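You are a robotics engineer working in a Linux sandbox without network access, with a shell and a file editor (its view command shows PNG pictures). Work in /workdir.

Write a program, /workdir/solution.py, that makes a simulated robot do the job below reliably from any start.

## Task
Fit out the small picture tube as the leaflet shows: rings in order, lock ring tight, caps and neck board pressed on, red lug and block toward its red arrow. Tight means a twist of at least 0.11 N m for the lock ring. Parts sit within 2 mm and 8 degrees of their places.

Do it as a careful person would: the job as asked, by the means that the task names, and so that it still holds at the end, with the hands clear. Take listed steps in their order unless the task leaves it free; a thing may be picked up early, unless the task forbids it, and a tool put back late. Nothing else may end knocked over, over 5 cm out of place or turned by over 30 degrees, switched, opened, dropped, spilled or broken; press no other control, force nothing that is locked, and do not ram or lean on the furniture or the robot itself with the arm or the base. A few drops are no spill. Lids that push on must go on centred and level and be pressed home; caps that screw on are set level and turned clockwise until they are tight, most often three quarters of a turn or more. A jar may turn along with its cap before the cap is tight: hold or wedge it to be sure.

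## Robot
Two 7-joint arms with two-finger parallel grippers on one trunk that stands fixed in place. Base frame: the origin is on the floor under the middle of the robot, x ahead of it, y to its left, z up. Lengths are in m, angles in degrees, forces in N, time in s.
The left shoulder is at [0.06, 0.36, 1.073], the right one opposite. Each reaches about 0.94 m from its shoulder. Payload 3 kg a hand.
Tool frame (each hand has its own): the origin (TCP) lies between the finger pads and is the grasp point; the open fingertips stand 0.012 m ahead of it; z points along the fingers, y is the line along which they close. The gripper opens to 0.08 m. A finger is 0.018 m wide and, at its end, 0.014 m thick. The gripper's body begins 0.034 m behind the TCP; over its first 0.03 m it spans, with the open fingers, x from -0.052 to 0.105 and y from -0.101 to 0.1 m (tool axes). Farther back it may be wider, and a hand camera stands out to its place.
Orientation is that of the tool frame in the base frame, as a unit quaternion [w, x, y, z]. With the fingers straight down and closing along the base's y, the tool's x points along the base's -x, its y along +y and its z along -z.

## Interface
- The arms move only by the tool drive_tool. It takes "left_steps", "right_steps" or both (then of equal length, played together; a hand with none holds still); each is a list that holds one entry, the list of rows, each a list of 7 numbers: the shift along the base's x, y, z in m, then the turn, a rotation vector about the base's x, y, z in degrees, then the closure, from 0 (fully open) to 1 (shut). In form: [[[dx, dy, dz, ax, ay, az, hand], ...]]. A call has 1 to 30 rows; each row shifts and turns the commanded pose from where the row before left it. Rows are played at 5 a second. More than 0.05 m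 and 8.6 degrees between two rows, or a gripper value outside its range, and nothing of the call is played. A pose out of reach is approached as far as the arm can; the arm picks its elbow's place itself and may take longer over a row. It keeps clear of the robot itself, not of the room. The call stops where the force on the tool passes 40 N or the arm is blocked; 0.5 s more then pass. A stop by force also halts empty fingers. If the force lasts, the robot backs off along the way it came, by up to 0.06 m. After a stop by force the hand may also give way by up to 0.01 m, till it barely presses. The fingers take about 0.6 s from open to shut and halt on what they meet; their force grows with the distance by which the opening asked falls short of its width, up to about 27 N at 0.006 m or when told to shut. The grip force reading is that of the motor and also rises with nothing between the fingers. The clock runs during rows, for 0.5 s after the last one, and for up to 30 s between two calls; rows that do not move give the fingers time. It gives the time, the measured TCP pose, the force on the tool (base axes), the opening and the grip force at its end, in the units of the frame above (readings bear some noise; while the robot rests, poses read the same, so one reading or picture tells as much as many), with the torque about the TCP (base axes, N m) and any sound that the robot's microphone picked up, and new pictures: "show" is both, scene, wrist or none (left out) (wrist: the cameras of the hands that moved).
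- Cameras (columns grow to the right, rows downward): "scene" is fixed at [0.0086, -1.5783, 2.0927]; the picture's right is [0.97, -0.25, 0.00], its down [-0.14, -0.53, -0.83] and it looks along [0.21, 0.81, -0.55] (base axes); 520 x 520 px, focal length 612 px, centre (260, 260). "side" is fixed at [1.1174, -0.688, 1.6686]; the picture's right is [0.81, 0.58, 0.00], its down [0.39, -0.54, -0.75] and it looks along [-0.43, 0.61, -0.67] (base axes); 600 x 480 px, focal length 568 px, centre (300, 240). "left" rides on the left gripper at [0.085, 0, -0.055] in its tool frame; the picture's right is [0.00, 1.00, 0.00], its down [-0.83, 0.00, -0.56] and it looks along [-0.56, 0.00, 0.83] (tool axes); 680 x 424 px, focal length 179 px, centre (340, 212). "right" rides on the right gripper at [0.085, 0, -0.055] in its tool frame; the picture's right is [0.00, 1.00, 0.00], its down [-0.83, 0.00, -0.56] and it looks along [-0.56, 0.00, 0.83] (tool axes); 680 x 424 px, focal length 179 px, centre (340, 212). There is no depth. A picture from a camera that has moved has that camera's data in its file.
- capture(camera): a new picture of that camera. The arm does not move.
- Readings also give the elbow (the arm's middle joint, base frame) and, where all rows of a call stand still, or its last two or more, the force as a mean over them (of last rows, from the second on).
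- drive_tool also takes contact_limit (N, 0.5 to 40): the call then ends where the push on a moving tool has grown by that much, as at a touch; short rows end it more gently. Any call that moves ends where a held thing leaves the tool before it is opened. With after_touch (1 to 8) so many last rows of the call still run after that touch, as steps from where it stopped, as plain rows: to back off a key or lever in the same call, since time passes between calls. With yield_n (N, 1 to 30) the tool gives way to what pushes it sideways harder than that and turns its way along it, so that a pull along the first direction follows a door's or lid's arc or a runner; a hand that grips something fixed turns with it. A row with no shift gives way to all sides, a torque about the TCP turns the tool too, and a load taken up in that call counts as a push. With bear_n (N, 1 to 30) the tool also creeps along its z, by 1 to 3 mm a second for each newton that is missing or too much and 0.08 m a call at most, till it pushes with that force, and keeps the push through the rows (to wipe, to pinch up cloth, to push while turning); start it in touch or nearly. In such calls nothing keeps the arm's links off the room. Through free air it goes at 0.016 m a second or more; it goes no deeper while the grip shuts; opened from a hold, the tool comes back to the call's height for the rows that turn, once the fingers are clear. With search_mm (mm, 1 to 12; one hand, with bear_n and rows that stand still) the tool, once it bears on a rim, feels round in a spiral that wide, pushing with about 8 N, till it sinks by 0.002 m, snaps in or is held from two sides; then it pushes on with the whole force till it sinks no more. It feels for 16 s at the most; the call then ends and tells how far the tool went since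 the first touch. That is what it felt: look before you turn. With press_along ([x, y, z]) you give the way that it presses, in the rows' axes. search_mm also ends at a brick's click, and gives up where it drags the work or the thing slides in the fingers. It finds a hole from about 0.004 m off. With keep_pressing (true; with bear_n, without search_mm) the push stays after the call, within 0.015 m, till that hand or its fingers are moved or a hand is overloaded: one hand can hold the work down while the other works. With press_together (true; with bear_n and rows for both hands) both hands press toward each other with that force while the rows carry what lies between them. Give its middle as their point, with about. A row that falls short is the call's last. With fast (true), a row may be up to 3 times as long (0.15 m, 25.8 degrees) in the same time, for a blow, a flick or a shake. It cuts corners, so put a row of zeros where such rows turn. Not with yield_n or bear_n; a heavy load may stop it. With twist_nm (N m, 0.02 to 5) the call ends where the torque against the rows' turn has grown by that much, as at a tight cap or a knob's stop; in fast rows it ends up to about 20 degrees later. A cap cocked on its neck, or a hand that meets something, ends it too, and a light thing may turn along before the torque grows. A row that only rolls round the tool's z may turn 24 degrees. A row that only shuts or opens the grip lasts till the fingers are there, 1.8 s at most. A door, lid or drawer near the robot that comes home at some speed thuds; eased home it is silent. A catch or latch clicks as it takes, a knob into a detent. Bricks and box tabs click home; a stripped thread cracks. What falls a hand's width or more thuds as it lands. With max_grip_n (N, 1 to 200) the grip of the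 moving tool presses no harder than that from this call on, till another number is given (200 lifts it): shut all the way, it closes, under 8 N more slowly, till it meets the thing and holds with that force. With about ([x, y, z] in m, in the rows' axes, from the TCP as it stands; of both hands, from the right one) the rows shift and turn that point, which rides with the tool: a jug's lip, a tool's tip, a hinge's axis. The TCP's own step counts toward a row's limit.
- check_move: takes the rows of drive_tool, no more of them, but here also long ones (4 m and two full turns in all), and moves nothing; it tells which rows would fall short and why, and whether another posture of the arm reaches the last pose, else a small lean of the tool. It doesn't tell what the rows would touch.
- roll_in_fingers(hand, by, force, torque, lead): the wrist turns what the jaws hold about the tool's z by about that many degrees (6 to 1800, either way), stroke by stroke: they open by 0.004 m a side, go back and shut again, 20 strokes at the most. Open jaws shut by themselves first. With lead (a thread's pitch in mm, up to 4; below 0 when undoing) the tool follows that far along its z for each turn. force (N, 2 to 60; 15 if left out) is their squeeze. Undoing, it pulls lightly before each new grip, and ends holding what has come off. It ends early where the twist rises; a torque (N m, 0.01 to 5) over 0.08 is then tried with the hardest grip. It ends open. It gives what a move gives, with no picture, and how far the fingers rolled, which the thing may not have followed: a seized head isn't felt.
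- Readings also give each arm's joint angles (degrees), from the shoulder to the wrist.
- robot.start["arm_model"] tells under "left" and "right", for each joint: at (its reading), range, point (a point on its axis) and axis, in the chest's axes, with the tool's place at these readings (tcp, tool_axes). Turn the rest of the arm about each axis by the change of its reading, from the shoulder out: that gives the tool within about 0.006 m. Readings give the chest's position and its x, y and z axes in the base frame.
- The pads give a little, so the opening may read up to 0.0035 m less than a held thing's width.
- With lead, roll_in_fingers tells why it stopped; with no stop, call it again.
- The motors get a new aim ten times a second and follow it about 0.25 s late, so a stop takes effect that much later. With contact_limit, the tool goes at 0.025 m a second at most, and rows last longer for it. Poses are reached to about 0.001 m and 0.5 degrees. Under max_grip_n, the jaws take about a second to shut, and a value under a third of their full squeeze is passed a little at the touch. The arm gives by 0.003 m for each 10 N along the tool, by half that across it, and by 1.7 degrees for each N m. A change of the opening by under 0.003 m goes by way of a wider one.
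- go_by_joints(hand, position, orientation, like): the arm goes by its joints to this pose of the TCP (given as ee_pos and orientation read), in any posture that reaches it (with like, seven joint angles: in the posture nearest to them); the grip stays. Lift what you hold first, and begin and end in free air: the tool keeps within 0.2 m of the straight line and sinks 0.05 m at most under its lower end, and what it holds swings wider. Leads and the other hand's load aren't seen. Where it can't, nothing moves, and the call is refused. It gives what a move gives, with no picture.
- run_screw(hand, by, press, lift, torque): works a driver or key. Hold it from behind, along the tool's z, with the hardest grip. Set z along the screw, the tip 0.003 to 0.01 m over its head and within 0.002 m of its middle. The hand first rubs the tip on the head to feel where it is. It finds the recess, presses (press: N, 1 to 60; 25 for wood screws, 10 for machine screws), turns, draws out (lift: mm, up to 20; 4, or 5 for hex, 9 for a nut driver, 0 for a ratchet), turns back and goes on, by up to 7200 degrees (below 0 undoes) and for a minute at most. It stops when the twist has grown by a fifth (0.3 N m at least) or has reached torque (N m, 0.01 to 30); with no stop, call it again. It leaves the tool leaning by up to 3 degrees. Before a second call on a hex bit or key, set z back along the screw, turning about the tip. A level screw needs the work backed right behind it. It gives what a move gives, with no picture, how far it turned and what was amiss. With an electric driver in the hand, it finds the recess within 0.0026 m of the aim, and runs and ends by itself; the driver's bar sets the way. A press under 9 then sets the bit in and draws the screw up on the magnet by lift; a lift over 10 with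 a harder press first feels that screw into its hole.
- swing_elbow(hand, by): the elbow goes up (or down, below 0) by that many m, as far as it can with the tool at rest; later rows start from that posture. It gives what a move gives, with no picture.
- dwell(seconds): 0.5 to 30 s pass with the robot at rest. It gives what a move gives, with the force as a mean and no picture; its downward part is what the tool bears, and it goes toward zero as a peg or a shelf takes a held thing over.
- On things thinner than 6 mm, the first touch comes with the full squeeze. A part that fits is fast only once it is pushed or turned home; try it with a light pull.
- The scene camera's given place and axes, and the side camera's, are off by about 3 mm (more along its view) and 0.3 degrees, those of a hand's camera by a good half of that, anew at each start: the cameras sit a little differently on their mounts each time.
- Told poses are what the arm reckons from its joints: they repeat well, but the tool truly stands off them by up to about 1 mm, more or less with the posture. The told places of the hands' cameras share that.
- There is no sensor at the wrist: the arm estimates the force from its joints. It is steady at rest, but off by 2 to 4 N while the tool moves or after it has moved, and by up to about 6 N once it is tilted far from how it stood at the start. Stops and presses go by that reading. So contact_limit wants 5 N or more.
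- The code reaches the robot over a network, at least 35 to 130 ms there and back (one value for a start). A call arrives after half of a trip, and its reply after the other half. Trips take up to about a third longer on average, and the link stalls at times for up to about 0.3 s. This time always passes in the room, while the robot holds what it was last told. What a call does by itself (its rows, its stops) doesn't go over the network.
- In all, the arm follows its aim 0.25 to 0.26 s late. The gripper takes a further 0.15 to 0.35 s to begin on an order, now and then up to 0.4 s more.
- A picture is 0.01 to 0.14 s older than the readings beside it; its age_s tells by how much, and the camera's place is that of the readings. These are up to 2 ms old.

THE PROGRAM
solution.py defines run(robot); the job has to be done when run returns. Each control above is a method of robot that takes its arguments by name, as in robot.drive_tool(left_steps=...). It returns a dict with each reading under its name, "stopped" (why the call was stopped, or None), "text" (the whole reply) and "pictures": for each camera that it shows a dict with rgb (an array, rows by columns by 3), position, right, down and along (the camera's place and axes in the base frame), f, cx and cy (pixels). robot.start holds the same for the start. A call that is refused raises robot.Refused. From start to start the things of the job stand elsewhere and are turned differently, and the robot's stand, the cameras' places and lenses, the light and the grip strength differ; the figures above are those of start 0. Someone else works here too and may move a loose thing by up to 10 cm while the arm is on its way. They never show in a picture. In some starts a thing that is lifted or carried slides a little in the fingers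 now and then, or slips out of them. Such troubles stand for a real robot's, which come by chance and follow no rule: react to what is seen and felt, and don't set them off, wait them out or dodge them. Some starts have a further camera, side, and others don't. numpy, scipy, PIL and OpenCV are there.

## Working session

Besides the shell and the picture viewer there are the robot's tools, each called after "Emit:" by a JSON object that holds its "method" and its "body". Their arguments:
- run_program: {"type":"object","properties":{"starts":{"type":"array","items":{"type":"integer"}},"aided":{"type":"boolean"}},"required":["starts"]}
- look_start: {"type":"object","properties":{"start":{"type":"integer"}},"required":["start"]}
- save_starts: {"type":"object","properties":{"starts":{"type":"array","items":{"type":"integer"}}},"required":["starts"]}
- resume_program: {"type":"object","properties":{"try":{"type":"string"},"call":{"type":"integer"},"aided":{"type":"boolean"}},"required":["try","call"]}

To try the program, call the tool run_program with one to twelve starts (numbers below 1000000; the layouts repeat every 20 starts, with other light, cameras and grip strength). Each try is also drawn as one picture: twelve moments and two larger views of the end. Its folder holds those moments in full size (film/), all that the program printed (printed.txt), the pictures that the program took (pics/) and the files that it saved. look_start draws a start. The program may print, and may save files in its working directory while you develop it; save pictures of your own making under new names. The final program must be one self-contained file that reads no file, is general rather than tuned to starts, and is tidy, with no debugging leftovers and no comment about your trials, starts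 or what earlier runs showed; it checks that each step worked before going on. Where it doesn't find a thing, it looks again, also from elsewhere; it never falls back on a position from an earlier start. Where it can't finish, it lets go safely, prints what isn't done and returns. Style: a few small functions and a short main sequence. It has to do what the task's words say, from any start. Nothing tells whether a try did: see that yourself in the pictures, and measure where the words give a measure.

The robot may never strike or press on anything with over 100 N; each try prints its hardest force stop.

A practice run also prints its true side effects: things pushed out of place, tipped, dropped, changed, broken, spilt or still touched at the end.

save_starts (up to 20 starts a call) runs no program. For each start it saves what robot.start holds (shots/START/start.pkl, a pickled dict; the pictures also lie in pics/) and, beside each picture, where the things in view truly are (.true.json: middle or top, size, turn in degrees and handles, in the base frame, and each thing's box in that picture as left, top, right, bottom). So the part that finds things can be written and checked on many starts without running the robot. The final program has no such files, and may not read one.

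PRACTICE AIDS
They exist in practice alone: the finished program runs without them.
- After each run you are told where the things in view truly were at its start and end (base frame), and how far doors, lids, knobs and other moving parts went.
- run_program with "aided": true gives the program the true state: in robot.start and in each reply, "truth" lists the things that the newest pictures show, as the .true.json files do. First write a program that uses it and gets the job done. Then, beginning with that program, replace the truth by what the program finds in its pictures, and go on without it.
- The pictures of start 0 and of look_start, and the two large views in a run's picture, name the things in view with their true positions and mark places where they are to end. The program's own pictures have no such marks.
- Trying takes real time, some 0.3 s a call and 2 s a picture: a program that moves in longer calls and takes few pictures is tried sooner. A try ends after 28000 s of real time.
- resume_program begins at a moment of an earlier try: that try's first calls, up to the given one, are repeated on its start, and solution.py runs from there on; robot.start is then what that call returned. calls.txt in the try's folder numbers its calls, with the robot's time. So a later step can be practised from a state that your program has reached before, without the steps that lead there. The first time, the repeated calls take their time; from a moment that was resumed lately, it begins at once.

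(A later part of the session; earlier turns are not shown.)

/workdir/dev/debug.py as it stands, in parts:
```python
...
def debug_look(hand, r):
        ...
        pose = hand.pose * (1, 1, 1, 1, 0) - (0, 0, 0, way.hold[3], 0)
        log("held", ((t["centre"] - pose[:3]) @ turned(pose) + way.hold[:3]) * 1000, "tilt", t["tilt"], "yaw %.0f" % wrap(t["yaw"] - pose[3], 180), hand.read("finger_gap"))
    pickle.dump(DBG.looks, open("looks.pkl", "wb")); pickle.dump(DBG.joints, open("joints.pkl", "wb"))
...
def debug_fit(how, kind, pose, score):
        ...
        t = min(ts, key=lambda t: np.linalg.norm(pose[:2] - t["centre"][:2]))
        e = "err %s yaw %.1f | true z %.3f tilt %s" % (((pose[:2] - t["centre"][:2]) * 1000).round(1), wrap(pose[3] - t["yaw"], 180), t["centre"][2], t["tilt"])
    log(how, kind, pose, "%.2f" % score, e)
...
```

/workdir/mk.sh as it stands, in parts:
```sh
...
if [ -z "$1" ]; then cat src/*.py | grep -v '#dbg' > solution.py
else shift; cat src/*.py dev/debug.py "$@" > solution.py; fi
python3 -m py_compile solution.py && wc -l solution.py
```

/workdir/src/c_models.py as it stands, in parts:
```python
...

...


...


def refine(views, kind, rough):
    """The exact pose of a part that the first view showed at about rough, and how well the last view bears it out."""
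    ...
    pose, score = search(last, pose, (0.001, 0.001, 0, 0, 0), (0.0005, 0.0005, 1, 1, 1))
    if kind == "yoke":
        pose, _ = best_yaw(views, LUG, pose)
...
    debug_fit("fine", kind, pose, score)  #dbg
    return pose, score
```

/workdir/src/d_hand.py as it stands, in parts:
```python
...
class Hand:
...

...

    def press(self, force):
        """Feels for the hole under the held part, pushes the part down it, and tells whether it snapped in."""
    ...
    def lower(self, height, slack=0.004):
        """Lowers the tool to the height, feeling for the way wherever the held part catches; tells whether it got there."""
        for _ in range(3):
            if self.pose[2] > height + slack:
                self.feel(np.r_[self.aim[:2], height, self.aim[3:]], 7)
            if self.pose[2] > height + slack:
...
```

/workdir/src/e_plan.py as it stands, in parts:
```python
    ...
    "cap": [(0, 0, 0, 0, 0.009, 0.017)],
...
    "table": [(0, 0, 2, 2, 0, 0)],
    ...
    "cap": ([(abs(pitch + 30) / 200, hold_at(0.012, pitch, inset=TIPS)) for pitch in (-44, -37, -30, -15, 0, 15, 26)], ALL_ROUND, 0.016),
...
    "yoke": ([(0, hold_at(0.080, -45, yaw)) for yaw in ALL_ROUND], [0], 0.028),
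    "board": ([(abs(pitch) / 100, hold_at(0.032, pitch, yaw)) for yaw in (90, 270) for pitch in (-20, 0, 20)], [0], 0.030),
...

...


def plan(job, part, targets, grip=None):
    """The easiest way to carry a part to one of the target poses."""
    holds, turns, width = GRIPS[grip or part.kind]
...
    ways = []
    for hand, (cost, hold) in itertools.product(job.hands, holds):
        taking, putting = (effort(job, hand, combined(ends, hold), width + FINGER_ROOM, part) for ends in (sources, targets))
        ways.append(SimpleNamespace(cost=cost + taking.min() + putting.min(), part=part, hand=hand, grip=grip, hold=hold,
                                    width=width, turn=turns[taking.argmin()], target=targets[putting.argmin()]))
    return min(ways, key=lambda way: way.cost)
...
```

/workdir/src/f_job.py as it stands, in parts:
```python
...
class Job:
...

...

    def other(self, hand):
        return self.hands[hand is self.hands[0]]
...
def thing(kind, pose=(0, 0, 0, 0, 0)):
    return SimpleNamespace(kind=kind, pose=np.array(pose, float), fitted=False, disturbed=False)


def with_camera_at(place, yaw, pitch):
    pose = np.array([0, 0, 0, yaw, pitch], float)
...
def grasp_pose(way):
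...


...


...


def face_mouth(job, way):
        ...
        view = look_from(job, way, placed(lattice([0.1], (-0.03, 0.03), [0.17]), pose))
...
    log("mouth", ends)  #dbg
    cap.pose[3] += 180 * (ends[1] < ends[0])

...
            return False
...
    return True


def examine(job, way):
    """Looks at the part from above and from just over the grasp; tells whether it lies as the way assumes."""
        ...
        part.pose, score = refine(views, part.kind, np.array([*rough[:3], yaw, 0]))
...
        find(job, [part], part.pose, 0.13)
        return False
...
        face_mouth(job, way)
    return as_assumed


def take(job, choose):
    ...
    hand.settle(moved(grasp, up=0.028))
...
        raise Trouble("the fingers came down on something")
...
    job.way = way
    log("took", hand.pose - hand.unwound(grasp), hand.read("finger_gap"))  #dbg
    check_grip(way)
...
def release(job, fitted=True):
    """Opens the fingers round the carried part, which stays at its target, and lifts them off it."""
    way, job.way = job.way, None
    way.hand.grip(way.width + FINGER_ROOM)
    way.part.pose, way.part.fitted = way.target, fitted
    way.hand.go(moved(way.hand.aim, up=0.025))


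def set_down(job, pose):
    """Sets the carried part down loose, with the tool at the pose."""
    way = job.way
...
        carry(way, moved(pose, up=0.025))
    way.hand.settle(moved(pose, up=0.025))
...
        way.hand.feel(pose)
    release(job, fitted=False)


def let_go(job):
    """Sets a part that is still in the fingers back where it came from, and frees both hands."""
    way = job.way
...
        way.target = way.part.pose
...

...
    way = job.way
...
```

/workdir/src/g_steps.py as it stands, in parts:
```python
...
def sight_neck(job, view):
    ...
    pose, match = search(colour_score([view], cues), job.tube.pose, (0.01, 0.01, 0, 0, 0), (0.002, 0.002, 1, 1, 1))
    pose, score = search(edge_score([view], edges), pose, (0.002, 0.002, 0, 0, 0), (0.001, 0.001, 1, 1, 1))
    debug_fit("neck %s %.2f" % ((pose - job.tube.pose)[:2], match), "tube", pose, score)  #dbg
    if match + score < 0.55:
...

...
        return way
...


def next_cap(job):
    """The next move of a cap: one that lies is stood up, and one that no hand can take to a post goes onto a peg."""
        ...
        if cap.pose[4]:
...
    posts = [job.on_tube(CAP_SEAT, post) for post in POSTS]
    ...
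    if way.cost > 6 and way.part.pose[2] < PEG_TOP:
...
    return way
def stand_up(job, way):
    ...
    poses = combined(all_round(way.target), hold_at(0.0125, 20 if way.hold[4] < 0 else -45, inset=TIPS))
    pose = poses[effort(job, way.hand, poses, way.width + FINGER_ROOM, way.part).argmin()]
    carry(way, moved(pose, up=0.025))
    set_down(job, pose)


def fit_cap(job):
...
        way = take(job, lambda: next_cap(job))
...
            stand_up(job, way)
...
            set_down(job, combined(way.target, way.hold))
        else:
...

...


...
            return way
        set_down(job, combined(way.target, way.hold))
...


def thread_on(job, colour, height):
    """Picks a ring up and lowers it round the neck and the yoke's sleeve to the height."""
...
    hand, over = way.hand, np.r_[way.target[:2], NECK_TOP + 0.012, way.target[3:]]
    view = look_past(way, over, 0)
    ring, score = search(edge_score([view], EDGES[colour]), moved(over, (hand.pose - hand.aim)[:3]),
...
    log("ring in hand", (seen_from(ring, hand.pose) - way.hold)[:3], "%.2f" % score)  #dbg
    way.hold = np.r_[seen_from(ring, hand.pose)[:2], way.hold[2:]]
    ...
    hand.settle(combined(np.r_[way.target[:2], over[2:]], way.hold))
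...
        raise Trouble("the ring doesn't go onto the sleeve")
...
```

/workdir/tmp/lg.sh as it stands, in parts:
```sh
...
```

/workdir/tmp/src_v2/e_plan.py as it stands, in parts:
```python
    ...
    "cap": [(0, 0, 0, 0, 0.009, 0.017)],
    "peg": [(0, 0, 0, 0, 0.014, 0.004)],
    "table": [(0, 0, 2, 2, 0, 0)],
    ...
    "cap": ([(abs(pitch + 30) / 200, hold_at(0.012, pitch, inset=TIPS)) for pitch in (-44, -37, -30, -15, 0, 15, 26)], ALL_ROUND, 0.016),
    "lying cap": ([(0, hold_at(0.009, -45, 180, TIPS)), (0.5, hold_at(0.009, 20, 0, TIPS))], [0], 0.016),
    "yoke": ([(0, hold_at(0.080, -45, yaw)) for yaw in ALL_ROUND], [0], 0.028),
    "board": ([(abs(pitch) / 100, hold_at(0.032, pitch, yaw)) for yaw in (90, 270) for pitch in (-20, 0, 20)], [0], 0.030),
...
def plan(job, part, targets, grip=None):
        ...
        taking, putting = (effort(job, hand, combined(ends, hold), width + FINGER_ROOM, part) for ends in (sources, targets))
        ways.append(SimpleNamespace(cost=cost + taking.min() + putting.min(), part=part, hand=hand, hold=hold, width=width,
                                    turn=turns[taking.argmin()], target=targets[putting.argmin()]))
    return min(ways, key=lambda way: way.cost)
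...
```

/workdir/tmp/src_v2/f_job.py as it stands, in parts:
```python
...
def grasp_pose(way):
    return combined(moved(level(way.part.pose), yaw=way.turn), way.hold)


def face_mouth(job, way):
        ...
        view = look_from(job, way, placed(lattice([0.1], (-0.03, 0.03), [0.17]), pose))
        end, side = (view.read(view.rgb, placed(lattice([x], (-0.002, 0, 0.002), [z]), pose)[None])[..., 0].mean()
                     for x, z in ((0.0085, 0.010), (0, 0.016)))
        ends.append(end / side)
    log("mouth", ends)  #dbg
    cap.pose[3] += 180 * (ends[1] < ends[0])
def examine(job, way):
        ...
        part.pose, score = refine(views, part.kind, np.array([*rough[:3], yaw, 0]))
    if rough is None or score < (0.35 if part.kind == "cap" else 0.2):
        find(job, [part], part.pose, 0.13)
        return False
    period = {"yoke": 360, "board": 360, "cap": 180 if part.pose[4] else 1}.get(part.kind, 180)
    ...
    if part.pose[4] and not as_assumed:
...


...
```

```bash
cd /workdir; grep -c "YOKE_RIM" src/*.py; python3 - <<'E'
def sub(f,a,b):
    s=open('src/'+f).read(); assert a in s,(f,a); open('src/'+f,'w').write(s.replace(a,b))

# ---- stray rings and upside-down caps: seeing
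sub('c_models.py','''def refine(views, kind, rough):''','''def shade(view, pose, point, beside):
    """How bright a point of a part is, against one beside it."""
    here, there = (view.read(view.rgb, placed(spot(*place, 0.0012), pose)[None])[..., 0].mean() for place in (point, beside))
    return here / there


def fit_stray(views, colour, rough):
    """The pose of a ring that may lie at any height and lean, from views all round it, and how well they bear it out."""
    top = 0.011 if colour == "black" else 0.003
    band = BAND + (0, 0, top - 0.003)
    match = colour_score(views, [(colour, band, circle(0.007, top, 8)), (colour, band, circle(0.027, top, 12))])
    pose, _ = search(match, level(rough), (0.02, 0.02, 0.024, 0, 0), (0.004, 0.004, 0.004, 1, 1))
    outline = edge_score(views, [rim(0.021, top), rim(0.0145, top)])
    pose, score = search(lambda poses: outline(poses) + match(poses) / 2, pose * (1, 1, 1, 0, 0),
                         (0.002, 0.002, 0.004, 90, 48), (0.002, 0.002, 0.002, 20, 8))
    debug_fit("stray", colour, pose, score)  #dbg
    return (level(pose) if abs(pose[4]) < 8 else pose), score


def refine(views, kind, rough):''')
sub('c_models.py','''    if kind == "yoke":
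        pose, _ = best_yaw(views, LUG, pose)
    if kind in ("purple", "green", "blue"):
        pose, _ = best_yaw(views, [(kind, TABS, TABS[:, [1, 0, 2]])], pose, 90)
''','''    if kind == "yoke":
        pose, _ = best_yaw(views, LUG, pose)
    if kind == "cap" and not pose[4]:
        log("top", shade(views[-1], pose, (0, 0, 0.017), (0.0055, 0, 0.017)))  #dbg
        pose[4] = 180 * (shade(views[-1], pose, (0, 0, 0.017), (0.0055, 0, 0.017)) < 0.6)
''')

# ---- planning
sub('e_plan.py','''    "peg": [(0, 0, 0, 0, 0.014, 0.004)],''','''    "peg": [(0, 0, 0, 0, 0.013, 0.004), (0, 0, 0, 0, 0.017, 0)],''')
sub('e_plan.py','''    "lying cap": ([(0, hold_at(0.009, -45, 180, TIPS)), (0.5, hold_at(0.009, 20, 0, TIPS))], [0], 0.016),
''','''    "cap to tip": ([(0, hold_at(0.009, -45, 180, TIPS)), (0.5, hold_at(0.009, 20, 0, TIPS))], [0], 0.016),
    "cap to turn": ([(0, hold_at(0.009, pitch, yaw, TIPS)) for pitch in (-40, -20, 0, 20) for yaw in HALF_TURN], [0], 0.016),
    "stray ring": ([(0, hold_at(-0.002, 0, inset=(0, 0, 0.012))), (1, hold_at(-0.002, -35, inset=(-0.009, 0, 0.012)))],
                   PAST_TABS, 0.042),
''')
sub('e_plan.py','''def plan(job, part, targets, grip=None):
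    """The easiest way to carry a part to one of the target poses."""
    holds, turns, width = GRIPS[grip or part.kind]
    sources = np.array([moved(level(part.pose), yaw=turn) for turn in turns])
''','''def stance(part, turn):
    """The pose that holds on the part refer to; only those on a ring lean with it."""
    lean = part.pose[4] * np.cos(np.radians(turn)) if part.kind in RINGS else 0
    return np.array([*part.pose[:3], part.pose[3] + turn, lean])


def plan(job, part, targets, grip=None):
    """The easiest way to carry a part to one of the target poses."""
    holds, turns, width = GRIPS[grip or part.kind]
    turns = HALF_TURN if part.kind in RINGS and part.pose[4] else turns
    sources = np.array([stance(part, turn) for turn in turns])
''')
sub('e_plan.py','''part=part, hand=hand, hold=hold, width=width,
                                    turn''','''part=part, hand=hand, grip=grip, hold=hold,
                                    width=width, turn''')

# ---- job
sub('f_job.py','''fitted=False)


def with''','''fitted=False, disturbed=False)


def with''')
sub('f_job.py','''    def other(self, hand):''','''    def pegs(self):
        return [thing for thing in self.surroundings if thing.kind == "peg"]

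    def other(self, hand):''')
sub('f_job.py','''    return combined(moved(level(way.part.pose), yaw=way.turn), way.hold)
''','''    return combined(stance(way.part, way.turn), way.hold)


def apart(one, other):
    return np.linalg.norm((one - other)[:2])


def on_peg(ring):
    return abs(ring.pose[2] - RING_REST - 0.001) < 0.004 and not ring.pose[4]
''')
sub('f_job.py','''        end, side = (view.read(view.rgb, placed(lattice([x], (-0.002, 0, 0.002), [z]), pose)[None])[..., 0].mean()
                     for x, z in ((0.0085, 0.010), (0, 0.016)))
        ends.append(end / side)
''','''        ends.append(shade(view, pose, (0.0085, 0, 0.010), (0, 0, 0.016)))
''')
sub('f_job.py','''def examine(job, way):''','''def inspect_ring(job, way, views):
    """Completes a ring's pose: one that may be off its peg is looked at from all round, and its tabs are found."""
    ring = way.part
    if ring.disturbed or not on_peg(ring) or min(apart(peg.pose, ring.pose) for peg in job.pegs()) > 0.008:
        views = [look_from(job, way, [place]) for place in circle(0.06, ring.pose[2] + 0.15, 3, *ring.pose[:2])]
        ring.pose, score = fit_stray(views, ring.kind, ring.pose)
        if score < 0.5:
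            return False
    if ring.kind in HUES and not ring.pose[4]:
        ring.pose, _ = best_yaw(views, [(ring.kind, TABS, TABS[:, [1, 0, 2]])], ring.pose, 90)
    return True


def examine(job, way):''')
sub('f_job.py','''    if rough is None or score < (0.35 if part.kind == "cap" else 0.2):
        find(job, [part], part.pose, 0.13)
        return False
    period = {"yoke": 360, "board": 360, "cap": 180 if part.pose[4] else 1}.get(part.kind, 180)
    part.pose[3] = before[3] + wrap(part.pose[3] - before[3], period)
    as_assumed = np.all(abs(part.pose - before) < (0.015, 0.015, 0.009, 15, 1))
    if part.pose[4] and not as_assumed:
        face_mouth(job, way)
    return as_assumed
''','''    if rough is None or not (inspect_ring(job, way, views) if part.kind in RINGS else score > (0.35 if part.kind == "cap" else 0.2)):
        find(job, [part], part.pose, 0.13)
        return False
    lying = part.kind == "cap" and part.pose[4] == 90
    round_part = part.kind in ("cap", "grey", "black") and part.pose[4] in (0, 180)
    period = 1 if round_part else 360 if part.kind in ("yoke", "board") else 180
    turn = wrap(part.pose[3] - before[3], period)
    if part.kind in RINGS:
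        part.pose[4] *= np.cos(np.radians(part.pose[3] - before[3] - turn))
    part.pose[3] = before[3] + turn
    as_assumed = np.all(abs(part.pose - before) < (0.015, 0.015, 0.005 if part.kind in RINGS else 0.009, 15, 7.9))
    if lying and not as_assumed:
        face_mouth(job, way)
    return as_assumed
''')
sub('f_job.py','''    if hand.feel(grasp):
        if hand.pose[2] > grasp[2] + 0.008:
            raise Trouble("the fingers came down on something")
        hand.go(moved(hand.pose, up=0.002))
    hand.grip(0)
    job.way = way
''','''    way.part.disturbed = True
    if hand.feel(grasp) and hand.feel(grasp) and hand.pose[2] > grasp[2] + 0.005:
        raise Trouble("the fingers came down on something")
    hand.grip(way.width - 0.0035 if way.grip == "stray ring" else 0)
    job.way = way
''')
sub('f_job.py','''    if np.linalg.norm((way.hand.aim - pose)[:2]) > 0.04:
        carry''','''    if apart(way.hand.aim, pose) > 0.04 or abs(wrap(way.hand.aim[3] - pose[3])) > 20:
        carry''')
sub('f_job.py','''    way.hand.feel(pose)
    release''','''    if way.hand.feel(pose):
        way.hand.feel(pose)
    release''')
sub('f_job.py','''    way = job.way
    if way and way.hand.read("finger_gap") > 0.005:
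        way.target = way.part.pose
        set_down(job, grasp_pose(way))
    job.way = None
    for hand in job.hands:
        hand.grip(min(hand.read("finger_gap") + FINGER_ROOM, 0.08))
        hand.park()
''','''    way = job.way
    if way and way.hand.holds():
        way.target = way.part.pose
        set_down(job, grasp_pose(way))
    job.way = None
    for hand in job.hands:
        hand.grip(min(hand.read("finger_gap") + FINGER_ROOM, 0.08))
        hand.park()


def start_afresh(job):
    """Frees the hands, and sees where the tube is and where a part that has left the fingers lies."""
    way = job.way
    lost_at = way.hand.pose if way and not way.hand.holds() else None
    let_go(job)
    if job.surroundings:
        measure_tube(job)
    if lost_at is not None:
        find(job, [way.part], lost_at, 0.15)
''')
sub('d_hand.py','''    def press(self, force):''','''    def holds(self):
        """Shuts the fingers, and tells whether there is something between them."""
        self.grip(0)
        return self.read("finger_gap") > 0.002

    def press(self, force):''')
sub('h_main.py','''                let_go(job)
                if step is not survey:
                    measure_tube(job)
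''','''                start_afresh(job)
''')

# ---- steps
sub('g_steps.py','''def next_cap(job):''','''def plan_lying(job, cap):
    """A way to stand a cap up or, if no hand can as it lies, to turn it so that one can."""
    way = plan(job, cap, level(cap.pose)[None], "cap to tip")
    if way.cost < 4:
        return way
    turned_caps = all_round(level(cap.pose))
    costs = np.min([effort(job, hand, combined(turned_caps, hold), way.width + FINGER_ROOM, cap)
                    for hand in job.hands for _, hold in GRIPS["cap to tip"][0]], 0)
    turning = plan(job, cap, turned_caps[costs < costs.min() + 0.5], "cap to turn")
    return turning if 2 * costs.min() + 2 < way.cost else way


def next_cap(job):''')
sub('g_steps.py','''            return plan(job, cap, level(cap.pose)[None], "lying cap")''','''            return plan_lying(job, cap)''')
sub('g_steps.py','''        pegs = [thing.pose for thing in job.surroundings if thing.kind == "peg"]
        middle = min(pegs, key=lambda peg: max(np.linalg.norm(peg[:3] - hand.shoulder) for hand in job.hands))
        return plan(job, way.part, all_round(np.r_[middle[:2], PEG_TOP, 0, 0]))''','''        middle = min(job.pegs(), key=lambda peg: max(apart(peg.pose[:3], hand.shoulder) for hand in job.hands))
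        return plan(job, way.part, all_round(np.r_[middle.pose[:2], PEG_TOP, 0, 0]))''')
sub('g_steps.py','''    pose = poses[effort(job, way.hand, poses, way.width + FINGER_ROOM, way.part).argmin()]
    way.hand.travel(moved(pose, up=0.025))
    set_down(job, pose)
''','''    pose = poses[effort(job, way.hand, poses, way.width + FINGER_ROOM, way.part).argmin()]
    carry(way, moved(pose, up=0.025))
    set_down(job, pose)
''')
sub('g_steps.py','''    for _ in range(8):
        way = take(job, lambda: next_cap(job))
        if way.part.pose[4]:
            stand_up(job, way)
        elif way.target[2] == PEG_TOP:
''','''    for _ in range(10):
        way = take(job, lambda: next_cap(job))
        if way.grip == "cap to tip":
            stand_up(job, way)
        elif way.target[2] != CAP_SEAT:
''')
sub('g_steps.py','''def thread_on(job, colour, height):
    """Picks a ring up and lowers it round the neck and the yoke's sleeve to the height."""
    way = take(job, lambda: min((plan(job, ring, all_round(job.on_tube(height))) for ring in job.loose(colour)),
                                key=lambda way: way.cost))
''','''def next_ring(job, colour, height):
    """The next move of a ring of that colour: one that is off its peg goes back onto a free one first."""
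    rings = [part for part in job.parts if part.kind in RINGS and not part.fitted]
    free = [peg.pose for peg in job.pegs() if not any(on_peg(ring) and apart(ring.pose, peg.pose) < 0.02 for ring in rings)]
    return min((plan(job, ring, all_round(job.on_tube(height))) if on_peg(ring) else
                plan(job, ring, all_round(min(free, key=lambda peg: apart(peg, ring.pose))), "stray ring")
                for ring in job.loose(colour)), key=lambda way: way.cost)


def take_ring(job, colour, height):
    for _ in range(4):
        way = take(job, lambda: next_ring(job, colour, height))
        if way.grip != "stray ring":
            min(job.pegs(), key=lambda peg: apart(peg.pose, way.part.pose)).pose[:2] = way.part.pose[:2]
            return way
        set_down(job, combined(way.target, way.hold))
    raise Trouble("the ring doesn't go back onto its peg")


def thread_on(job, colour, height):
    """Picks a ring up and lowers it round the neck and the yoke's sleeve to the height."""
    way = take_ring(job, colour, height)
''')
sub('g_steps.py','''    if not hand.lower(height + way.hold[2]):''','''    if not hand.lower(height + way.hold[2], SLEEVE_TOP - 0.003 - height):''')
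sub('g_steps.py','''(0.002, 0.002, 0, 0, 0), (0.001, 0.001, 1, 1, 1))
    log("ring in hand"''','''(0.003, 0.002, 0, 0, 0), (0.001, 0.001, 1, 1, 1))
    log("ring in hand"''')
sub('d_hand.py','''        for _ in range(3):
            if self.pose[2] > height + slack:
                self.feel(''','''        for _ in range(3):
            if self.pose[2] > height + slack:
                self.feel(''')
E
grep -n "self.loose\|def stance" src/*.py; ./mk.sh dev; python3 tmp/p2.py "(7,)"
```

```text
src/a_head.py:0
src/b_see.py:0
src/c_models.py:2
src/d_hand.py:0
src/e_plan.py:0
src/f_job.py:0
src/g_steps.py:1
src/h_main.py:0
src/e_plan.py:74:def stance(part, turn):
1314 solution.py
7 [  0.69   0.25 174.  ] coil L1.3 p10 | R0.3 p-37 | L0.3 p-30 | L0.4 p-30 | L1.9 p26 | yoke L0.8 p-45 | rings lllllllll 0.8 | tight L7.9 p45 body 124 sweep 70 stop 266 p50 swing 150 | board L0.1 p0 26s 3.6
```

```bash
cd /workdir; python3 - <<'E'
def sub(f,a,b):
    s=open('src/'+f).read(); assert a in s,(f,a); open('src/'+f,'w').write(s.replace(a,b))
sub('f_job.py','''    hand.grip(way.width - 0.0035 if way.grip == "stray ring" else 0)''','''    hand.grip(0, force=6 if way.grip == "stray ring" else 200)''')
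s=open('dev/debug.py').read()
s=s.replace('log("held",','log("inhand",').replace('''"err %s yaw %.1f | true z %.3f tilt %s" %''','''"err %s yaw %.0f z %.3f tilt %s" %''')
open('dev/debug.py','w').write(s)
E
cat > dev/drop.py <<'E'

RNG = np.random.default_rng()
_carry = carry
def carry(way, pose):
    if DBG.drop and way.grip is None:
        DBG.drop = False
        hand = way.hand
        up = RNG.uniform(0.03, 0.12) if RNG.random() < 0.7 else 0.22
        hand.go(moved(hand.aim, up=up - 0.02))
        hand.closure = 1 - (way.width + 0.006) / 0.08
        hand.drive(between(hand.aim, moved(hand.aim, RNG.uniform(-0.01, 0.01, 3), up=0.03), 0.01))
        hand.call("dwell", seconds=1.5)
        log("DROPPED from", up + 0.025, way.part.pose, [(t["centre"], t["tilt"]) for t in (hand.look(), DBG.truth)[1] if NAMES[way.part.kind] in t["name"] and (way.part.kind not in RINGS or t["tilt"] or abs(t["centre"][2] - 0.921) > 0.0025)])
        raise Trouble("dropped on purpose")
    _carry(way, pose)

def armed(step):
    def go(job):
        if not job.troubles: DBG.drop = True
        step(job)
    return go

def ring_test(k):
    def go(job):
        ring = [p for p in job.parts if p.kind in RINGS][k]
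        job.loose = lambda kind: [ring]
        way = take_ring(job, ring.kind, 1.103)
        if DBG.drop: carry(way, None)
        way.hand.look()
        way.target = way.part.pose
        set_down(job, grasp_pose(way))
        ring.disturbed = False
    return go

def board_test(job):
    way = take(job, lambda: plan(job, job.loose("board")[0], job.on_tube(NECK_TOP)[None]))
    if DBG.drop: carry(way, None)
    way.target = way.part.pose
    set_down(job, grasp_pose(way))

def attempt2(job, name, step, n=3):
    for job.troubles in range(n):
        log("=====", name); DBG.tag = name
        try:
            if job.troubles: start_afresh(job)
            step(job); log("OK", name)
            return True
        except Trouble as trouble:
            log("TROUBLE", name, trouble)
    log("FAILED", name)
    try: let_go(job)
    except Trouble: pass

def run(robot):
    job = DBG.job = Job(robot); DBG.drop = False
    attempt2(job, "survey", survey)
    if job.tube.pose[0] > 0.68:
        for k in range(9): attempt2(job, "ring %d" % k, armed(ring_test(k)))
    else:
        for name, step in [("coil", fit_coil)] + [("cap", fit_cap)] * 3 + [("yoke", fit_yoke), ("board", board_test)]:
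            attempt2(job, name, armed(step))
    let_go(job)
E
./mk.sh dev dev/drop.py
```

```text
1376 solution.py
```

Emit:
{"method": "run_program", "body": {"starts": [4,15,13,18], "aided": true}}

```text
start 4: the program ran to its end; ended at 2103 s after 1581 calls; force stops 0; side effects: none; picture: runs/021_start4/film.png
truly, at the start (base frame, m): small picture tube middle [0.739, 0.229, 1.031], turned -96.0 degrees; degaussing coil middle [0.673, 0.572, 0.92], turned -93.0 degrees; small yoke middle [0.674, 0.614, 0.955], turned -93.0 degrees; magnet ring middle [0.664, -0.048, 0.919], turned -11.0 degrees; magnet ring middle [0.734, 0.017, 0.919], turned -2.0 degrees; spacer ring middle [0.593, -0.113, 0.919], turned -92.0 degrees; magnet ring middle [0.598, 0.023, 0.919], turned -11.0 degrees; magnet ring middle [0.661, -0.116, 0.919], turned -2.0 degrees; spacer ring middle [0.732, -0.051, 0.919], turned -92.0 degrees; magnet ring middle [0.666, 0.02, 0.919], turned -11.0 degrees; magnet ring middle [0.596, -0.045, 0.919], turned -2.0 degrees; push-on cap middle [0.736, -0.288, 0.908], turned -73.0 degrees; push-on cap middle [0.623, -0.272, 0.908], turned -154.0 degrees; push-on cap middle [0.724, -0.247, 0.908], turned -126.0 degrees; push-on cap middle [0.696, -0.208, 0.916], turned 72.0 degrees; lock ring middle [0.729, -0.119, 0.923], turned -92.0 degrees
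truly, at the end (base frame, m): small picture tube middle [0.739, 0.229, 1.031], turned -96.0 degrees; degaussing coil middle [0.673, 0.572, 0.92], turned -93.0 degrees; small yoke middle [0.674, 0.614, 0.955], turned -93.0 degrees; magnet ring middle [0.628, -0.006, 0.909], turned 13.0 degrees; magnet ring middle [0.734, 0.017, 0.919], turned -2.0 degrees; spacer ring middle [0.591, -0.113, 0.919], turned -136.0 degrees; magnet ring middle [0.598, 0.022, 0.919], turned 127.0 degrees; magnet ring middle [0.652, -0.118, 0.921], turned -11.0 degrees; spacer ring middle [0.827, 0.023, 0.901], turned 77.0 degrees; magnet ring middle [0.666, 0.019, 0.919], turned -20.0 degrees; magnet ring middle [0.596, -0.044, 0.919], turned -108.0 degrees; push-on cap middle [0.736, -0.288, 0.908], turned -73.0 degrees; push-on cap middle [0.623, -0.272, 0.908], turned -154.0 degrees; push-on cap middle [0.724, -0.247, 0.908], turned -126.0 degrees; push-on cap middle [0.696, -0.209, 0.916], turned 72.0 degrees; lock ring middle [0.728, -0.119, 0.923], turned -45.0 degrees

start 15: the program crashed; ended at 243 s after 209 calls; force stops 0; side effects: none; picture: runs/021_start15/film.png
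truly, at the start (base frame, m): small picture tube middle [0.706, 0.134, 1.031], turned -90.0 degrees; degaussing coil middle [0.685, 0.437, 0.92], turned -90.0 degrees; small yoke middle [0.684, 0.479, 0.955], turned -90.0 degrees; magnet ring middle [0.68, -0.153, 0.919], turned -9.0 degrees; magnet ring middle [0.748, -0.085, 0.919], turned 0.0 degrees; spacer ring middle [0.612, -0.221, 0.919], turned -90.0 degrees; magnet ring middle [0.612, -0.085, 0.919], turned -9.0 degrees; magnet ring middle [0.68, -0.221, 0.919], turned 0.0 degrees; spacer ring middle [0.748, -0.153, 0.919], turned -90.0 degrees; magnet ring middle [0.68, -0.085, 0.919], turned -9.0 degrees; magnet ring middle [0.612, -0.153, 0.919], turned 0.0 degrees; push-on cap middle [0.664, -0.364, 0.908], turned -48.0 degrees; push-on cap middle [0.661, -0.326, 0.908], turned 83.0 degrees; push-on cap middle [0.625, -0.353, 0.908], turned -24.0 degrees; push-on cap middle [0.707, -0.029, 0.908], turned 101.0 degrees; lock ring middle [0.748, -0.221, 0.923], turned -90.0 degrees
truly, at the end (base frame, m): small picture tube middle [0.706, 0.134, 1.031], turned -90.0 degrees; degaussing coil middle [0.685, 0.437, 0.92], turned -90.0 degrees; small yoke middle [0.684, 0.479, 0.955], turned -90.0 degrees; magnet ring middle [0.679, -0.154, 0.919], turned -10.0 degrees; magnet ring middle [0.747, -0.085, 0.919], turned 1.0 degrees; spacer ring middle [0.612, -0.221, 0.919], turned -90.0 degrees; magnet ring middle [0.612, -0.085, 0.919], turned -9.0 degrees; magnet ring middle [0.68, -0.221, 0.919], turned 0.0 degrees; spacer ring middle [0.748, -0.153, 0.919], turned -90.0 degrees; magnet ring middle [0.68, -0.085, 0.919], turned -9.0 degrees; magnet ring middle [0.612, -0.153, 0.919], turned 0.0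 degrees; push-on cap middle [0.664, -0.364, 0.908], turned -48.0 degrees; push-on cap middle [0.661, -0.326, 0.908], turned 83.0 degrees; push-on cap middle [0.625, -0.353, 0.908], turned -24.0 degrees; push-on cap middle [0.707, -0.029, 0.908], turned 101.0 degrees; lock ring middle [0.748, -0.221, 0.923], turned -90.0 degrees
Traceback (most recent call last):
  File "solution.py", line 1376, in run
    let_go(job)
    ~~~~~~^^^^^
  File "solution.py", line 919, in let_go
    hand.park()
    ~~~~~~~~~^^
  File "solution.py", line 542, in park
    self.travel(np.array([*place, yaw, 0]))
    ~~~~~~~~~~~^^^^^^^^^^^^^^^^^^^^^^^^^^^^
  File "solution.py", line 510, in travel
    self.go(high(pose))
    ~~~~~~~^^^^^^^^^^^^
  File "solution.py", line 475, in go
    if self.drive(self.in_reach(np.vstack([between(*leg) for leg in zip(corners, corners[1:])]))):
       ~~~~~~~~~~^^^^^^^^^^^^^^^^^^^^^^^^^^^^^^^^^^^^^^^^^^^^^^^^^^^^^^^^^^^^^^^^^^^^^^^^^^^^^^^^
  File "solution.py", line 467, in drive
    raise Trouble(what)
<run_path>.Trouble: a pose was out of reach

start 13: the program ran to its end; ended at 755 s after 518 calls; force stops 0; side effects: none; picture: runs/021_start13/film.png
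truly, at the start (base frame, m): small picture tube middle [0.571, 0.164, 1.031], turned -87.0 degrees; degaussing coil middle [0.565, 0.525, 0.92], turned -87.0 degrees; small yoke middle [0.562, 0.567, 0.955], turned -87.0 degrees; magnet ring middle [0.58, -0.103, 0.919], turned -9.0 degrees; magnet ring middle [0.648, -0.035, 0.919], turned 0.0 degrees; spacer ring middle [0.512, -0.171, 0.919], turned -90.0 degrees; magnet ring middle [0.512, -0.035, 0.919], turned -9.0 degrees; magnet ring middle [0.58, -0.171, 0.919], turned 0.0 degrees; spacer ring middle [0.648, -0.103, 0.919], turned -90.0 degrees; magnet ring middle [0.58, -0.035, 0.919], turned -9.0 degrees; magnet ring middle [0.512, -0.103, 0.919], turned 0.0 degrees; push-on cap middle [0.438, -0.234, 0.908], turned 147.0 degrees; push-on cap middle [0.458, -0.121, 0.908], turned -156.0 degrees; push-on cap middle [0.708, -0.18, 0.908], turned 95.0 degrees; push-on cap middle [0.705, -0.271, 0.908], turned 110.0 degrees; lock ring middle [0.648, -0.171, 0.923], turned -90.0 degrees
truly, at the end (base frame, m): small picture tube middle [0.571, 0.164, 1.031], turned -87.0 degrees; degaussing coil middle [0.572, 0.164, 0.972], turned -87.0 degrees; small yoke middle [0.567, 0.164, 1.069], turned -88.0 degrees; magnet ring middle [0.578, -0.1, 0.919], turned -8.0 degrees; magnet ring middle [0.645, -0.032, 0.919], turned 1.0 degrees; spacer ring middle [0.511, -0.17, 0.919], turned -89.0 degrees; magnet ring middle [0.509, -0.034, 0.919], turned -8.0 degrees; magnet ring middle [0.579, -0.168, 0.919], turned 1.0 degrees; spacer ring middle [0.646, -0.1, 0.919], turned -89.0 degrees; magnet ring middle [0.577, -0.033, 0.919], turned -8.0 degrees; magnet ring middle [0.51, -0.102, 0.919], turned 1.0 degrees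; push-on cap middle [0.482, 0.041, 0.977], turned -151.0 degrees; push-on cap middle [0.44, -0.17, 0.908], turned -158.0 degrees; push-on cap middle [0.705, -0.183, 0.908], turned -63.0 degrees; push-on cap middle [0.705, -0.271, 0.908], turned 110.0 degrees; lock ring middle [0.647, -0.167, 0.923], turned -89.0 degrees

start 18: the program ran to its end; ended at 635 s after 434 calls; force stops 0; side effects: none; picture: runs/021_start18/film.png
truly, at the start (base frame, m): small picture tube middle [0.621, 0.226, 1.031], turned -86.0 degrees; degaussing coil middle [0.62, 0.541, 0.92], turned -84.0 degrees; small yoke middle [0.615, 0.583, 0.955], turned -84.0 degrees; magnet ring middle [0.63, -0.053, 0.919], turned -9.0 degrees; magnet ring middle [0.698, 0.015, 0.919], turned 0.0 degrees; spacer ring middle [0.562, -0.121, 0.919], turned -90.0 degrees; magnet ring middle [0.562, 0.015, 0.919], turned -9.0 degrees; magnet ring middle [0.63, -0.121, 0.919], turned 0.0 degrees; spacer ring middle [0.698, -0.053, 0.919], turned -90.0 degrees; magnet ring middle [0.63, 0.015, 0.919], turned -9.0 degrees; magnet ring middle [0.562, -0.053, 0.919], turned 0.0 degrees; push-on cap middle [0.651, -0.183, 0.916], turned 162.0 degrees; push-on cap middle [0.663, -0.242, 0.908], turned 149.0 degrees; push-on cap middle [0.508, -0.112, 0.908], turned -76.0 degrees; push-on cap middle [0.545, -0.27, 0.908], turned 77.0 degrees; lock ring middle [0.698, -0.121, 0.923], turned -90.0 degrees
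truly, at the end (base frame, m): small picture tube middle [0.622, 0.225, 1.031], turned -85.0 degrees; degaussing coil middle [0.622, 0.226, 0.972], turned -85.0 degrees; small yoke middle [0.617, 0.225, 1.069], turned -85.0 degrees; magnet ring middle [0.63, -0.054, 0.919], turned -9.0 degrees; magnet ring middle [0.698, 0.014, 0.919], turned 0.0 degrees; spacer ring middle [0.562, -0.122, 0.919], turned -90.0 degrees; magnet ring middle [0.562, 0.014, 0.919], turned -9.0 degrees; magnet ring middle [0.63, -0.122, 0.919], turned 0.0 degrees; spacer ring middle [0.698, -0.054, 0.919], turned -90.0 degrees; magnet ring middle [0.63, 0.014, 0.919], turned -9.0 degrees; magnet ring middle [0.562, -0.054, 0.919], turned 0.0 degrees; push-on cap middle [0.727, 0.114, 0.977], turned -126.0 degrees; push-on cap middle [0.538, 0.098, 0.977], turned -115.0 degrees; push-on cap middle [0.707, 0.352, 0.977], turned -169.0 degrees; push-on cap middle [0.545, -0.27, 0.908], turned 77.0 degrees; lock ring middle [0.698, -0.122, 0.923], turned -90.0 degrees
```

```bash
cd /workdir; W=200 tmp/lg.sh 21 15 "fits|spot|=====|tube tube|FAILED|fine" | sed -n '1,32p' | cut -c1-230; cat > tmp/v1.py <<'E'
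exec(open('/workdir/tmp/off.py').read())
J=pickle.load(open('runs/021_start15/joints.pkl','rb'))
for j in J[-8:]: print(j[:4])
E
python3 tmp/v1.py
```

```text
[13 16] arrow 0.8089771
[29 40] OK survey
[29 40] way purple right 0.8 [0.6781 -0.1496 0.9269 135. -40.] [0.7028 0.1323 1.1119 195.2812 -40.]
[45 63] took [-0.0006 0.0001 -0.0003 0.1282 0.3765] 0.0407
[51 69] inhand [1.5382 -11.3083 -100.0861] tilt 0 yaw 44 0.0479
[51 69] DROPPED from 0.08116733343076778 [0.6802 -0.1528 0.918 -9.5625 0.] []
[51 69] TROUBLE ring 0 dropped on purpose
[71 98] way purple right 1.0 [0.6765 -0.1507 0.9269 135. -40.] [0.7032 0.1323 1.1119 195.0312 -40.]
[86 113] stray purple [0.6796 -0.1536 0.9179 10.625 0.5] 0.69 err [0.6 0.4] yaw 21 z 0.919 tilt 0
[91 120] took [0.0003 -0.0007 0.0003 0.0113 0.1766] 0.0409
[94 122] inhand [0.3109 0.6438 2.2139] tilt 0 yaw 46 0.0409
[98 127] OK ring 0
[98 127] way purple left 0.9 [0.7446 -0.0863 0.9269 210. -40.] [0.703 0.1333 1.1119 180.0312 -40.]
[114 151] took [0.0008 -0.0006 -0.0006 0.0279 0.0223] 0.0395
[117 156] >> l heard: thud [0.7413 -0.0856 1.1707 -149.1091 -39.8929] [0.7 1.4 0.3]
[120 159] inhand [-1.4866 2.5832 -242.8861] tilt 0 yaw -30 0.0483
[120 159] DROPPED from 0.245 [0.7477 -0.0856 0.918 0.9375 0.] []
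[120 159] TROUBLE ring 1 dropped on purpose
[125 166] >> l left hand out of reach, approached as far as the arm can: row 1 (row 1: joint 4 at its end (1 is at the shoulder); short by 0.04 m and 4.0 degrees) [0.7198 -0.0729 1.2004 -149.1202 -40.
[125 166] TROUBLE ring 1 a pose was out of reach
[128 169] >> l left hand out of reach, approached as far as the arm can: row 1 (row 1: joint 4 at its end (1 is at the shoulder); short by 0.04 m and 4.0 degrees) [0.7197 -0.0728 1.2008 -148.9637 -39.
[128 169] TROUBLE ring 1 a pose was out of reach
[131 172] >> l left hand out of reach, approached as far as the arm can: row 1 (row 1: joint 4 at its end (1 is at the shoulder); short by 0.04 m and 4.0 degrees) [0.7189 -0.072 1.202 -148.977 -39.618
[131 172] way grey right 0.8 [0.6097 -0.217 0.9269 135. -40.] [0.7032 0.1323 1.1119 195.0312 -40.]
[133 174] >> l left hand out of reach, approached as far as the arm can: row 1 (row 1: joint 4 at its end (1 is at the shoulder); short by 0.039 m and 4.0 degrees) [0.7184 -0.0726 1.2024 -148.8421 -39
[133 174] TROUBLE ring 2 a pose was out of reach
[136 177] >> l left hand out of reach, approached as far as the arm can: row 1 (row 1: joint 4 at its end (1 is at the shoulder); short by 0.04 m and 4.0 degrees) [0.7174 -0.0721 1.2037 -148.8908 -39.
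[136 177] TROUBLE ring 2 a pose was out of reach
[139 181] >> l left hand out of reach, approached as far as the arm can: row 1 (row 1: joint 4 at its end (1 is at the shoulder); short by 0.04 m and 4.0 degrees) [0.7174 -0.0721 1.2043 -148.9039 -39.
[139 181] TROUBLE ring 2 a pose was out of reach
[142 183] >> l left hand out of reach, approached as far as the arm can: row 1 (row 1: joint 4 at its end (1 is at the shoulder); short by 0.039 m and 4.0 degrees) [0.7165 -0.0723 1.2052 -148.906 -39.
[142 183] way green left 0.8 [0.6098 -0.0865 0.9269 225. -40.] [0.703 0.1333 1.1119 180.0312 -40.]
(112, 'left', array([   0.7453,   -0.0879,    0.9549, -149.4158,  -40.0461]), array([ 35.2,  53.6,   8.1,  60.3, -51.4,  61.9, -86.4]))
(113, 'left', array([   0.7456,   -0.0876,    0.9258, -149.4158,  -40.0461]), array([ 35.3,  55.8,   7.5,  60.4, -52.1,  60.1, -84.7]))
(114, 'left', array([   0.7454,   -0.0881,    0.9263, -149.0346,  -39.9777]), array([ 35.5,  55.9,   7.5,  60. , -52. ,  60.5, -84.5]))
(115, 'left', array([   0.7449,   -0.0877,    0.9504, -148.9484,  -39.9961]), array([ 35.4,  54. ,   7.8,  60.2, -51.3,  61.9, -85.9]))
(116, 'left', array([   0.7346,   -0.0808,    1.1501, -148.9502,  -39.8258]), array([  36.8,   46.1,    9.5,   46.7,  -46. ,   78.6, -100.3]))
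(117, 'left', array([   0.7413,   -0.0856,    1.1707, -149.1091,  -39.8929]), array([  47.8,   57.5,  -22.4,   26.2,  -18.1,   82.9, -111.4]))
(118, 'left', array([   0.7413,   -0.0854,    1.1708, -149.1091,  -39.8929]), array([  47.8,   57.4,  -22.4,   26.2,  -18.2,   82.9, -111.4]))
(119, 'left', array([   0.7413,   -0.0854,    1.1708, -149.1091,  -39.8929]), array([  47.8,   57.4,  -22.4,   26.2,  -18.2,   82.9, -111.4]))
```

```bash
cd /workdir; W=200 tmp/lg.sh 21 4 "fits|spot|=====|tube tube|fine|inhand|way " | sed -E 's/stopped in row [0-9]+ //; s/err \[/e[/' | awk '/stray/{n++; if(n>3) next} /DROPPED/{n=0} {print}' | cut -c1-135 | head -80
```

```text
[13 17] arrow 0.74805576
[29 43] OK survey
[41 62] took [-0.0003 -0.0002 0.0007 -0.1344 0.0701] 0.0409
[47 68] DROPPED from 0.09533571374081531 [0.6633 -0.0478 0.918 -9.9375 0.] [([0.628, -0.006, 0.909], 180)]
[47 68] TROUBLE ring 0 dropped on purpose
[87 120] stray purple [0.6275 -0.0063 0.9071 -65.625 -1.75] 0.66 e[-0.5 -0.3] yaw -79 z 0.909 tilt 180
[107 147] stray purple [0.6273 -0.0059 0.9074 53.75 -2.] 0.68 e[-0.7 0.1] yaw 41 z 0.909 tilt 180
[110 151] >> r (right hand): touch [0.6279 -0.006 0.9282 177.1358 0.1145] [-0.4 -0.6 0.2]
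[111 152] >> r (right hand): touch [0.6279 -0.0058 0.9283 177.1358 0.1145] [1.5 -0.5 1.2]
[111 152] TROUBLE ring 0 the fingers came down on something
[141 192] stray purple [0.6274 -0.0059 0.9073 -64.375 -3.25] 0.66 e[-0.6 0.1] yaw -77 z 0.909 tilt 180
[145 198] >> r (right hand): touch [0.6278 -0.0059 0.93 177.251 -0.3491] [0.3 -1.5 1.5]
[146 199] >> r (right hand): touch [0.628 -0.0054 0.9296 177.7091 -0.3482] [-0.8 0.3 1.2]
[146 199] TROUBLE ring 0 the fingers came down on something
[146 199] FAILED ring 0
[164 225] took [-0.0001 0.0002 -0.0005 0.3289 -0.4277] 0.041
[170 233] DROPPED from 0.09809558148556205 [0.7336 0.0172 0.918 -0.1875 0.] [([0.628, -0.006, 0.909], 180), ([0.661, 0.026, 0.92], 29),
[170 233] TROUBLE ring 1 dropped on purpose
[202 270] stray purple [0.7337 0.0164 0.9166 -78.125 0.5] 0.72 e[-0.3 0.4] yaw -76 z 0.919 tilt 0
[206 277] took [0.0002 -0.0001 -0.0006 0.3293 -0.0882] 0.041
[215 286] OK ring 1
[226 297] took [-0.0003 -0.0008 -0.0001 0.3391 -0.2744] 0.0398
[229 301] >> l heard: thud [0.7338 -0.0503 1.1905 -149.6609 -40.2744] [-1.6 -0.2 0.8]
[232 304] DROPPED from 0.245 [0.731 -0.0508 0.918 0. 0.] [([0.827, 0.023, 0.901], 0)]
[232 304] TROUBLE ring 2 dropped on purpose
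[313 416] TROUBLE ring 2 not found: grey
[397 533] TROUBLE ring 2 not found: grey
[397 533] FAILED ring 2
[415 556] took [0.0003 0.0006 0.0002 0.2328 -0.4616] 0.0382
[421 562] DROPPED from 0.061625180483196616 [0.5978 0.022 0.918 -9.375 0.] [([0.628, -0.006, 0.909], 180), ([0.622, 0.016, 0.92], 22), 
[421 562] TROUBLE ring 3 dropped on purpose
[453 597] stray green [0.6209 0.0158 0.9176 -25. -23.] 0.55 e[-1.1 -0.2] yaw -15 z 0.920 tilt 22
[473 625] stray green [0.6206 0.0157 0.9183 -27.5 -22.] 0.57 e[-1.4 -0.3] yaw -18 z 0.920 tilt 22
[477 632] took [-0.0005 -0.0001 0.0002 0.1014 0.2398] 0.0386
[491 660] >> r BY JOINTS [-120.1 64.9 143.4 114.7 -38.2 118.3 -21.5] -> [-3.6 -38.2 -14. 118.4 -8.9 98.9 -58.9] [0.3598 -0.5096 1.3033 
[509 680] stray green [0.5974 0.022 0.9171 22.5 -0.5] 0.63 e[-0.6 0.] yaw 76 z 0.919 tilt 0
[531 706] took [0.0002 -0. -0.0003 0.1195 -0.1685] 0.041
[538 713] OK ring 3
[548 724] took [0.0005 -0.0003 -0.0004 0.1991 -0.0254] 0.04
[551 727] >> l heard: thud [0.6639 -0.1127 1.068 -149.194 -40.054] [-0.8 -1.5 0.2]
[554 730] DROPPED from 0.13846326982335902 [0.6606 -0.116 0.918 0.6562 0.] [([0.628, -0.006, 0.909], 180), ([0.668, 0.067, 0.907], 15),
[554 730] TROUBLE ring 4 dropped on purpose
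[594 785] stray green [0.6596 -0.1166 0.9166 -41.875 0.5] 0.60 e[-0.4 0.4] yaw -44 z 0.919 tilt 0
[598 792] took [0.0001 -0.0003 0. 0.4137 -0.148] 0.0398
[607 800] OK ring 4
[616 811] took [-0.0002 -0.0004 0.0003 0.0668 0.0451] 0.0398
[622 818] DROPPED from 0.06832997734134899 [0.5927 -0.1133 0.918 0. 0.] [([0.6, -0.104, 0.92], 30), ([0.827, 0.023, 0.901], 0)]
[622 818] TROUBLE ring 5 dropped on purpose
[633 838] >> l BY JOINTS [112.3 -24.7 -81.9 97.4 -49.9 62.5 -130.9] -> [33.9 -0.7 -19. 100.4 -18. 49.8 -148.1] [0.699 0.2229 1.2771 -17
[664 874] stray grey [0.5985 -0.1052 0.9169 57.5 -31.] 0.80 e[-1.5 -1.2] yaw -46 z 0.920 tilt 30
[684 898] stray grey [0.5988 -0.1052 0.9176 54.375 -32.] 0.72 e[-1.2 -1.2] yaw -50 z 0.920 tilt 30
[689 906] took [0.0003 0.0001 0.0001 -0.2169 0.1223] 0.0416
[717 942] stray grey [0.5914 -0.1128 0.9161 -72.5 0.] 0.87 e[-0.6 0.2] yaw 64 z 0.919 tilt 0
[722 950] took [0.0002 -0.0004 -0.0003 0.0043 0.1957] 0.0394
[729 957] OK ring 5
[817 1070] TROUBLE ring 6 the part doesn't stay where it was seen
[869 1141] took [0.0004 0.0004 -0. 0.1671 0.2148] 0.041
[904 1188] took [0.0004 -0.0001 -0.0007 0.1337 0.2331] 0.0394
[910 1194] DROPPED from 0.06234418423259508 [0.5945 -0.0457 0.9169 70.875 -0.] [([0.628, -0.006, 0.909], 180), ([0.652, -0.118, 0.921],
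[910 1194] TROUBLE ring 6 dropped on purpose
[929 1228] >> r BY JOINTS [111.7 -42.7 -51.9 117. -60.9 73.4 -121.5] -> [40.6 -20.8 -3.1 121.3 -19.8 49.9 -146.2] [0.509 -0.0619 1.277 
[952 1255] stray blue [0.5962 -0.0448 0.9164 -59.375 0.75] 0.77 e[-0.8 0.2] yaw 49 z 0.919 tilt 0
[967 1270] stray blue [0.5961 -0.0446 0.9164 57.5 0.75] 0.84 e[-0.9 0.4] yaw -14 z 0.919 tilt 0
[972 1278] took [-0.0004 -0.0003 -0.0004 0.1165 0.4982] 0.0397
[981 1286] OK ring 6
[1006 1311] stray blue [0.6678 0.0665 0.9039 81.25 -14.75] 0.74 e[-0.2 -0.5] yaw 74 z 0.907 tilt 15
[1026 1333] took [-0.0007 -0.0002 0.0003 -0.0028 0.1576] 0.0396
[1069 1378] took [0.0002 0.0003 -0.0003 0.0457 0.1588] 0.041
[1072 1383] >> l heard: thud [0.6537 0.0148 1.1893 -165.1357 -39.6957] [0. -1.7 -0.1]
[1075 1386] DROPPED from 0.245 [0.6644 0.0188 0.9169 149.8438 -0.] [([0.628, -0.007, 0.909], 180), ([0.652, -0.118, 0.921], 25), ([0.64
[1075 1386] TROUBLE ring 7 dropped on purpose
[1107 1422] stray blue [0.6472 0.0676 0.9039 -89.375 16.] 0.80 e[-0.8 -0.4] yaw 75 z 0.907 tilt 15
[1122 1436] stray blue [0.647 0.0674 0.9033 -62.5 12.] 0.72 e[-1. -0.6] yaw -78 z 0.907 tilt 15
[1137 1455] stray blue [0.6467 0.0674 0.9038 -88.125 16.25] 0.76 e[-1.3 -0.6] yaw 76 z 0.907 tilt 15
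[1156 1474] >> l (left hand): touch [0.6467 0.0714 0.9164 -84.0179 -19.2273] [-0.1 -0.6 0.8]
[1158 1477] took [0.0002 -0.0005 0.0014 0.1533 0.2517] 0.039
[1201 1524] took [0.0003 -0.0003 0.0001 0.0497 0.103] 0.0409
[1210 1532] OK ring 7
[1221 1544] took [0.0005 0.0007 -0.0004 0.1236 -0.0453] 0.041
[1227 1551] DROPPED from 0.06364648826337999 [0.7292 -0.119 0.918 0. 0.] []
```

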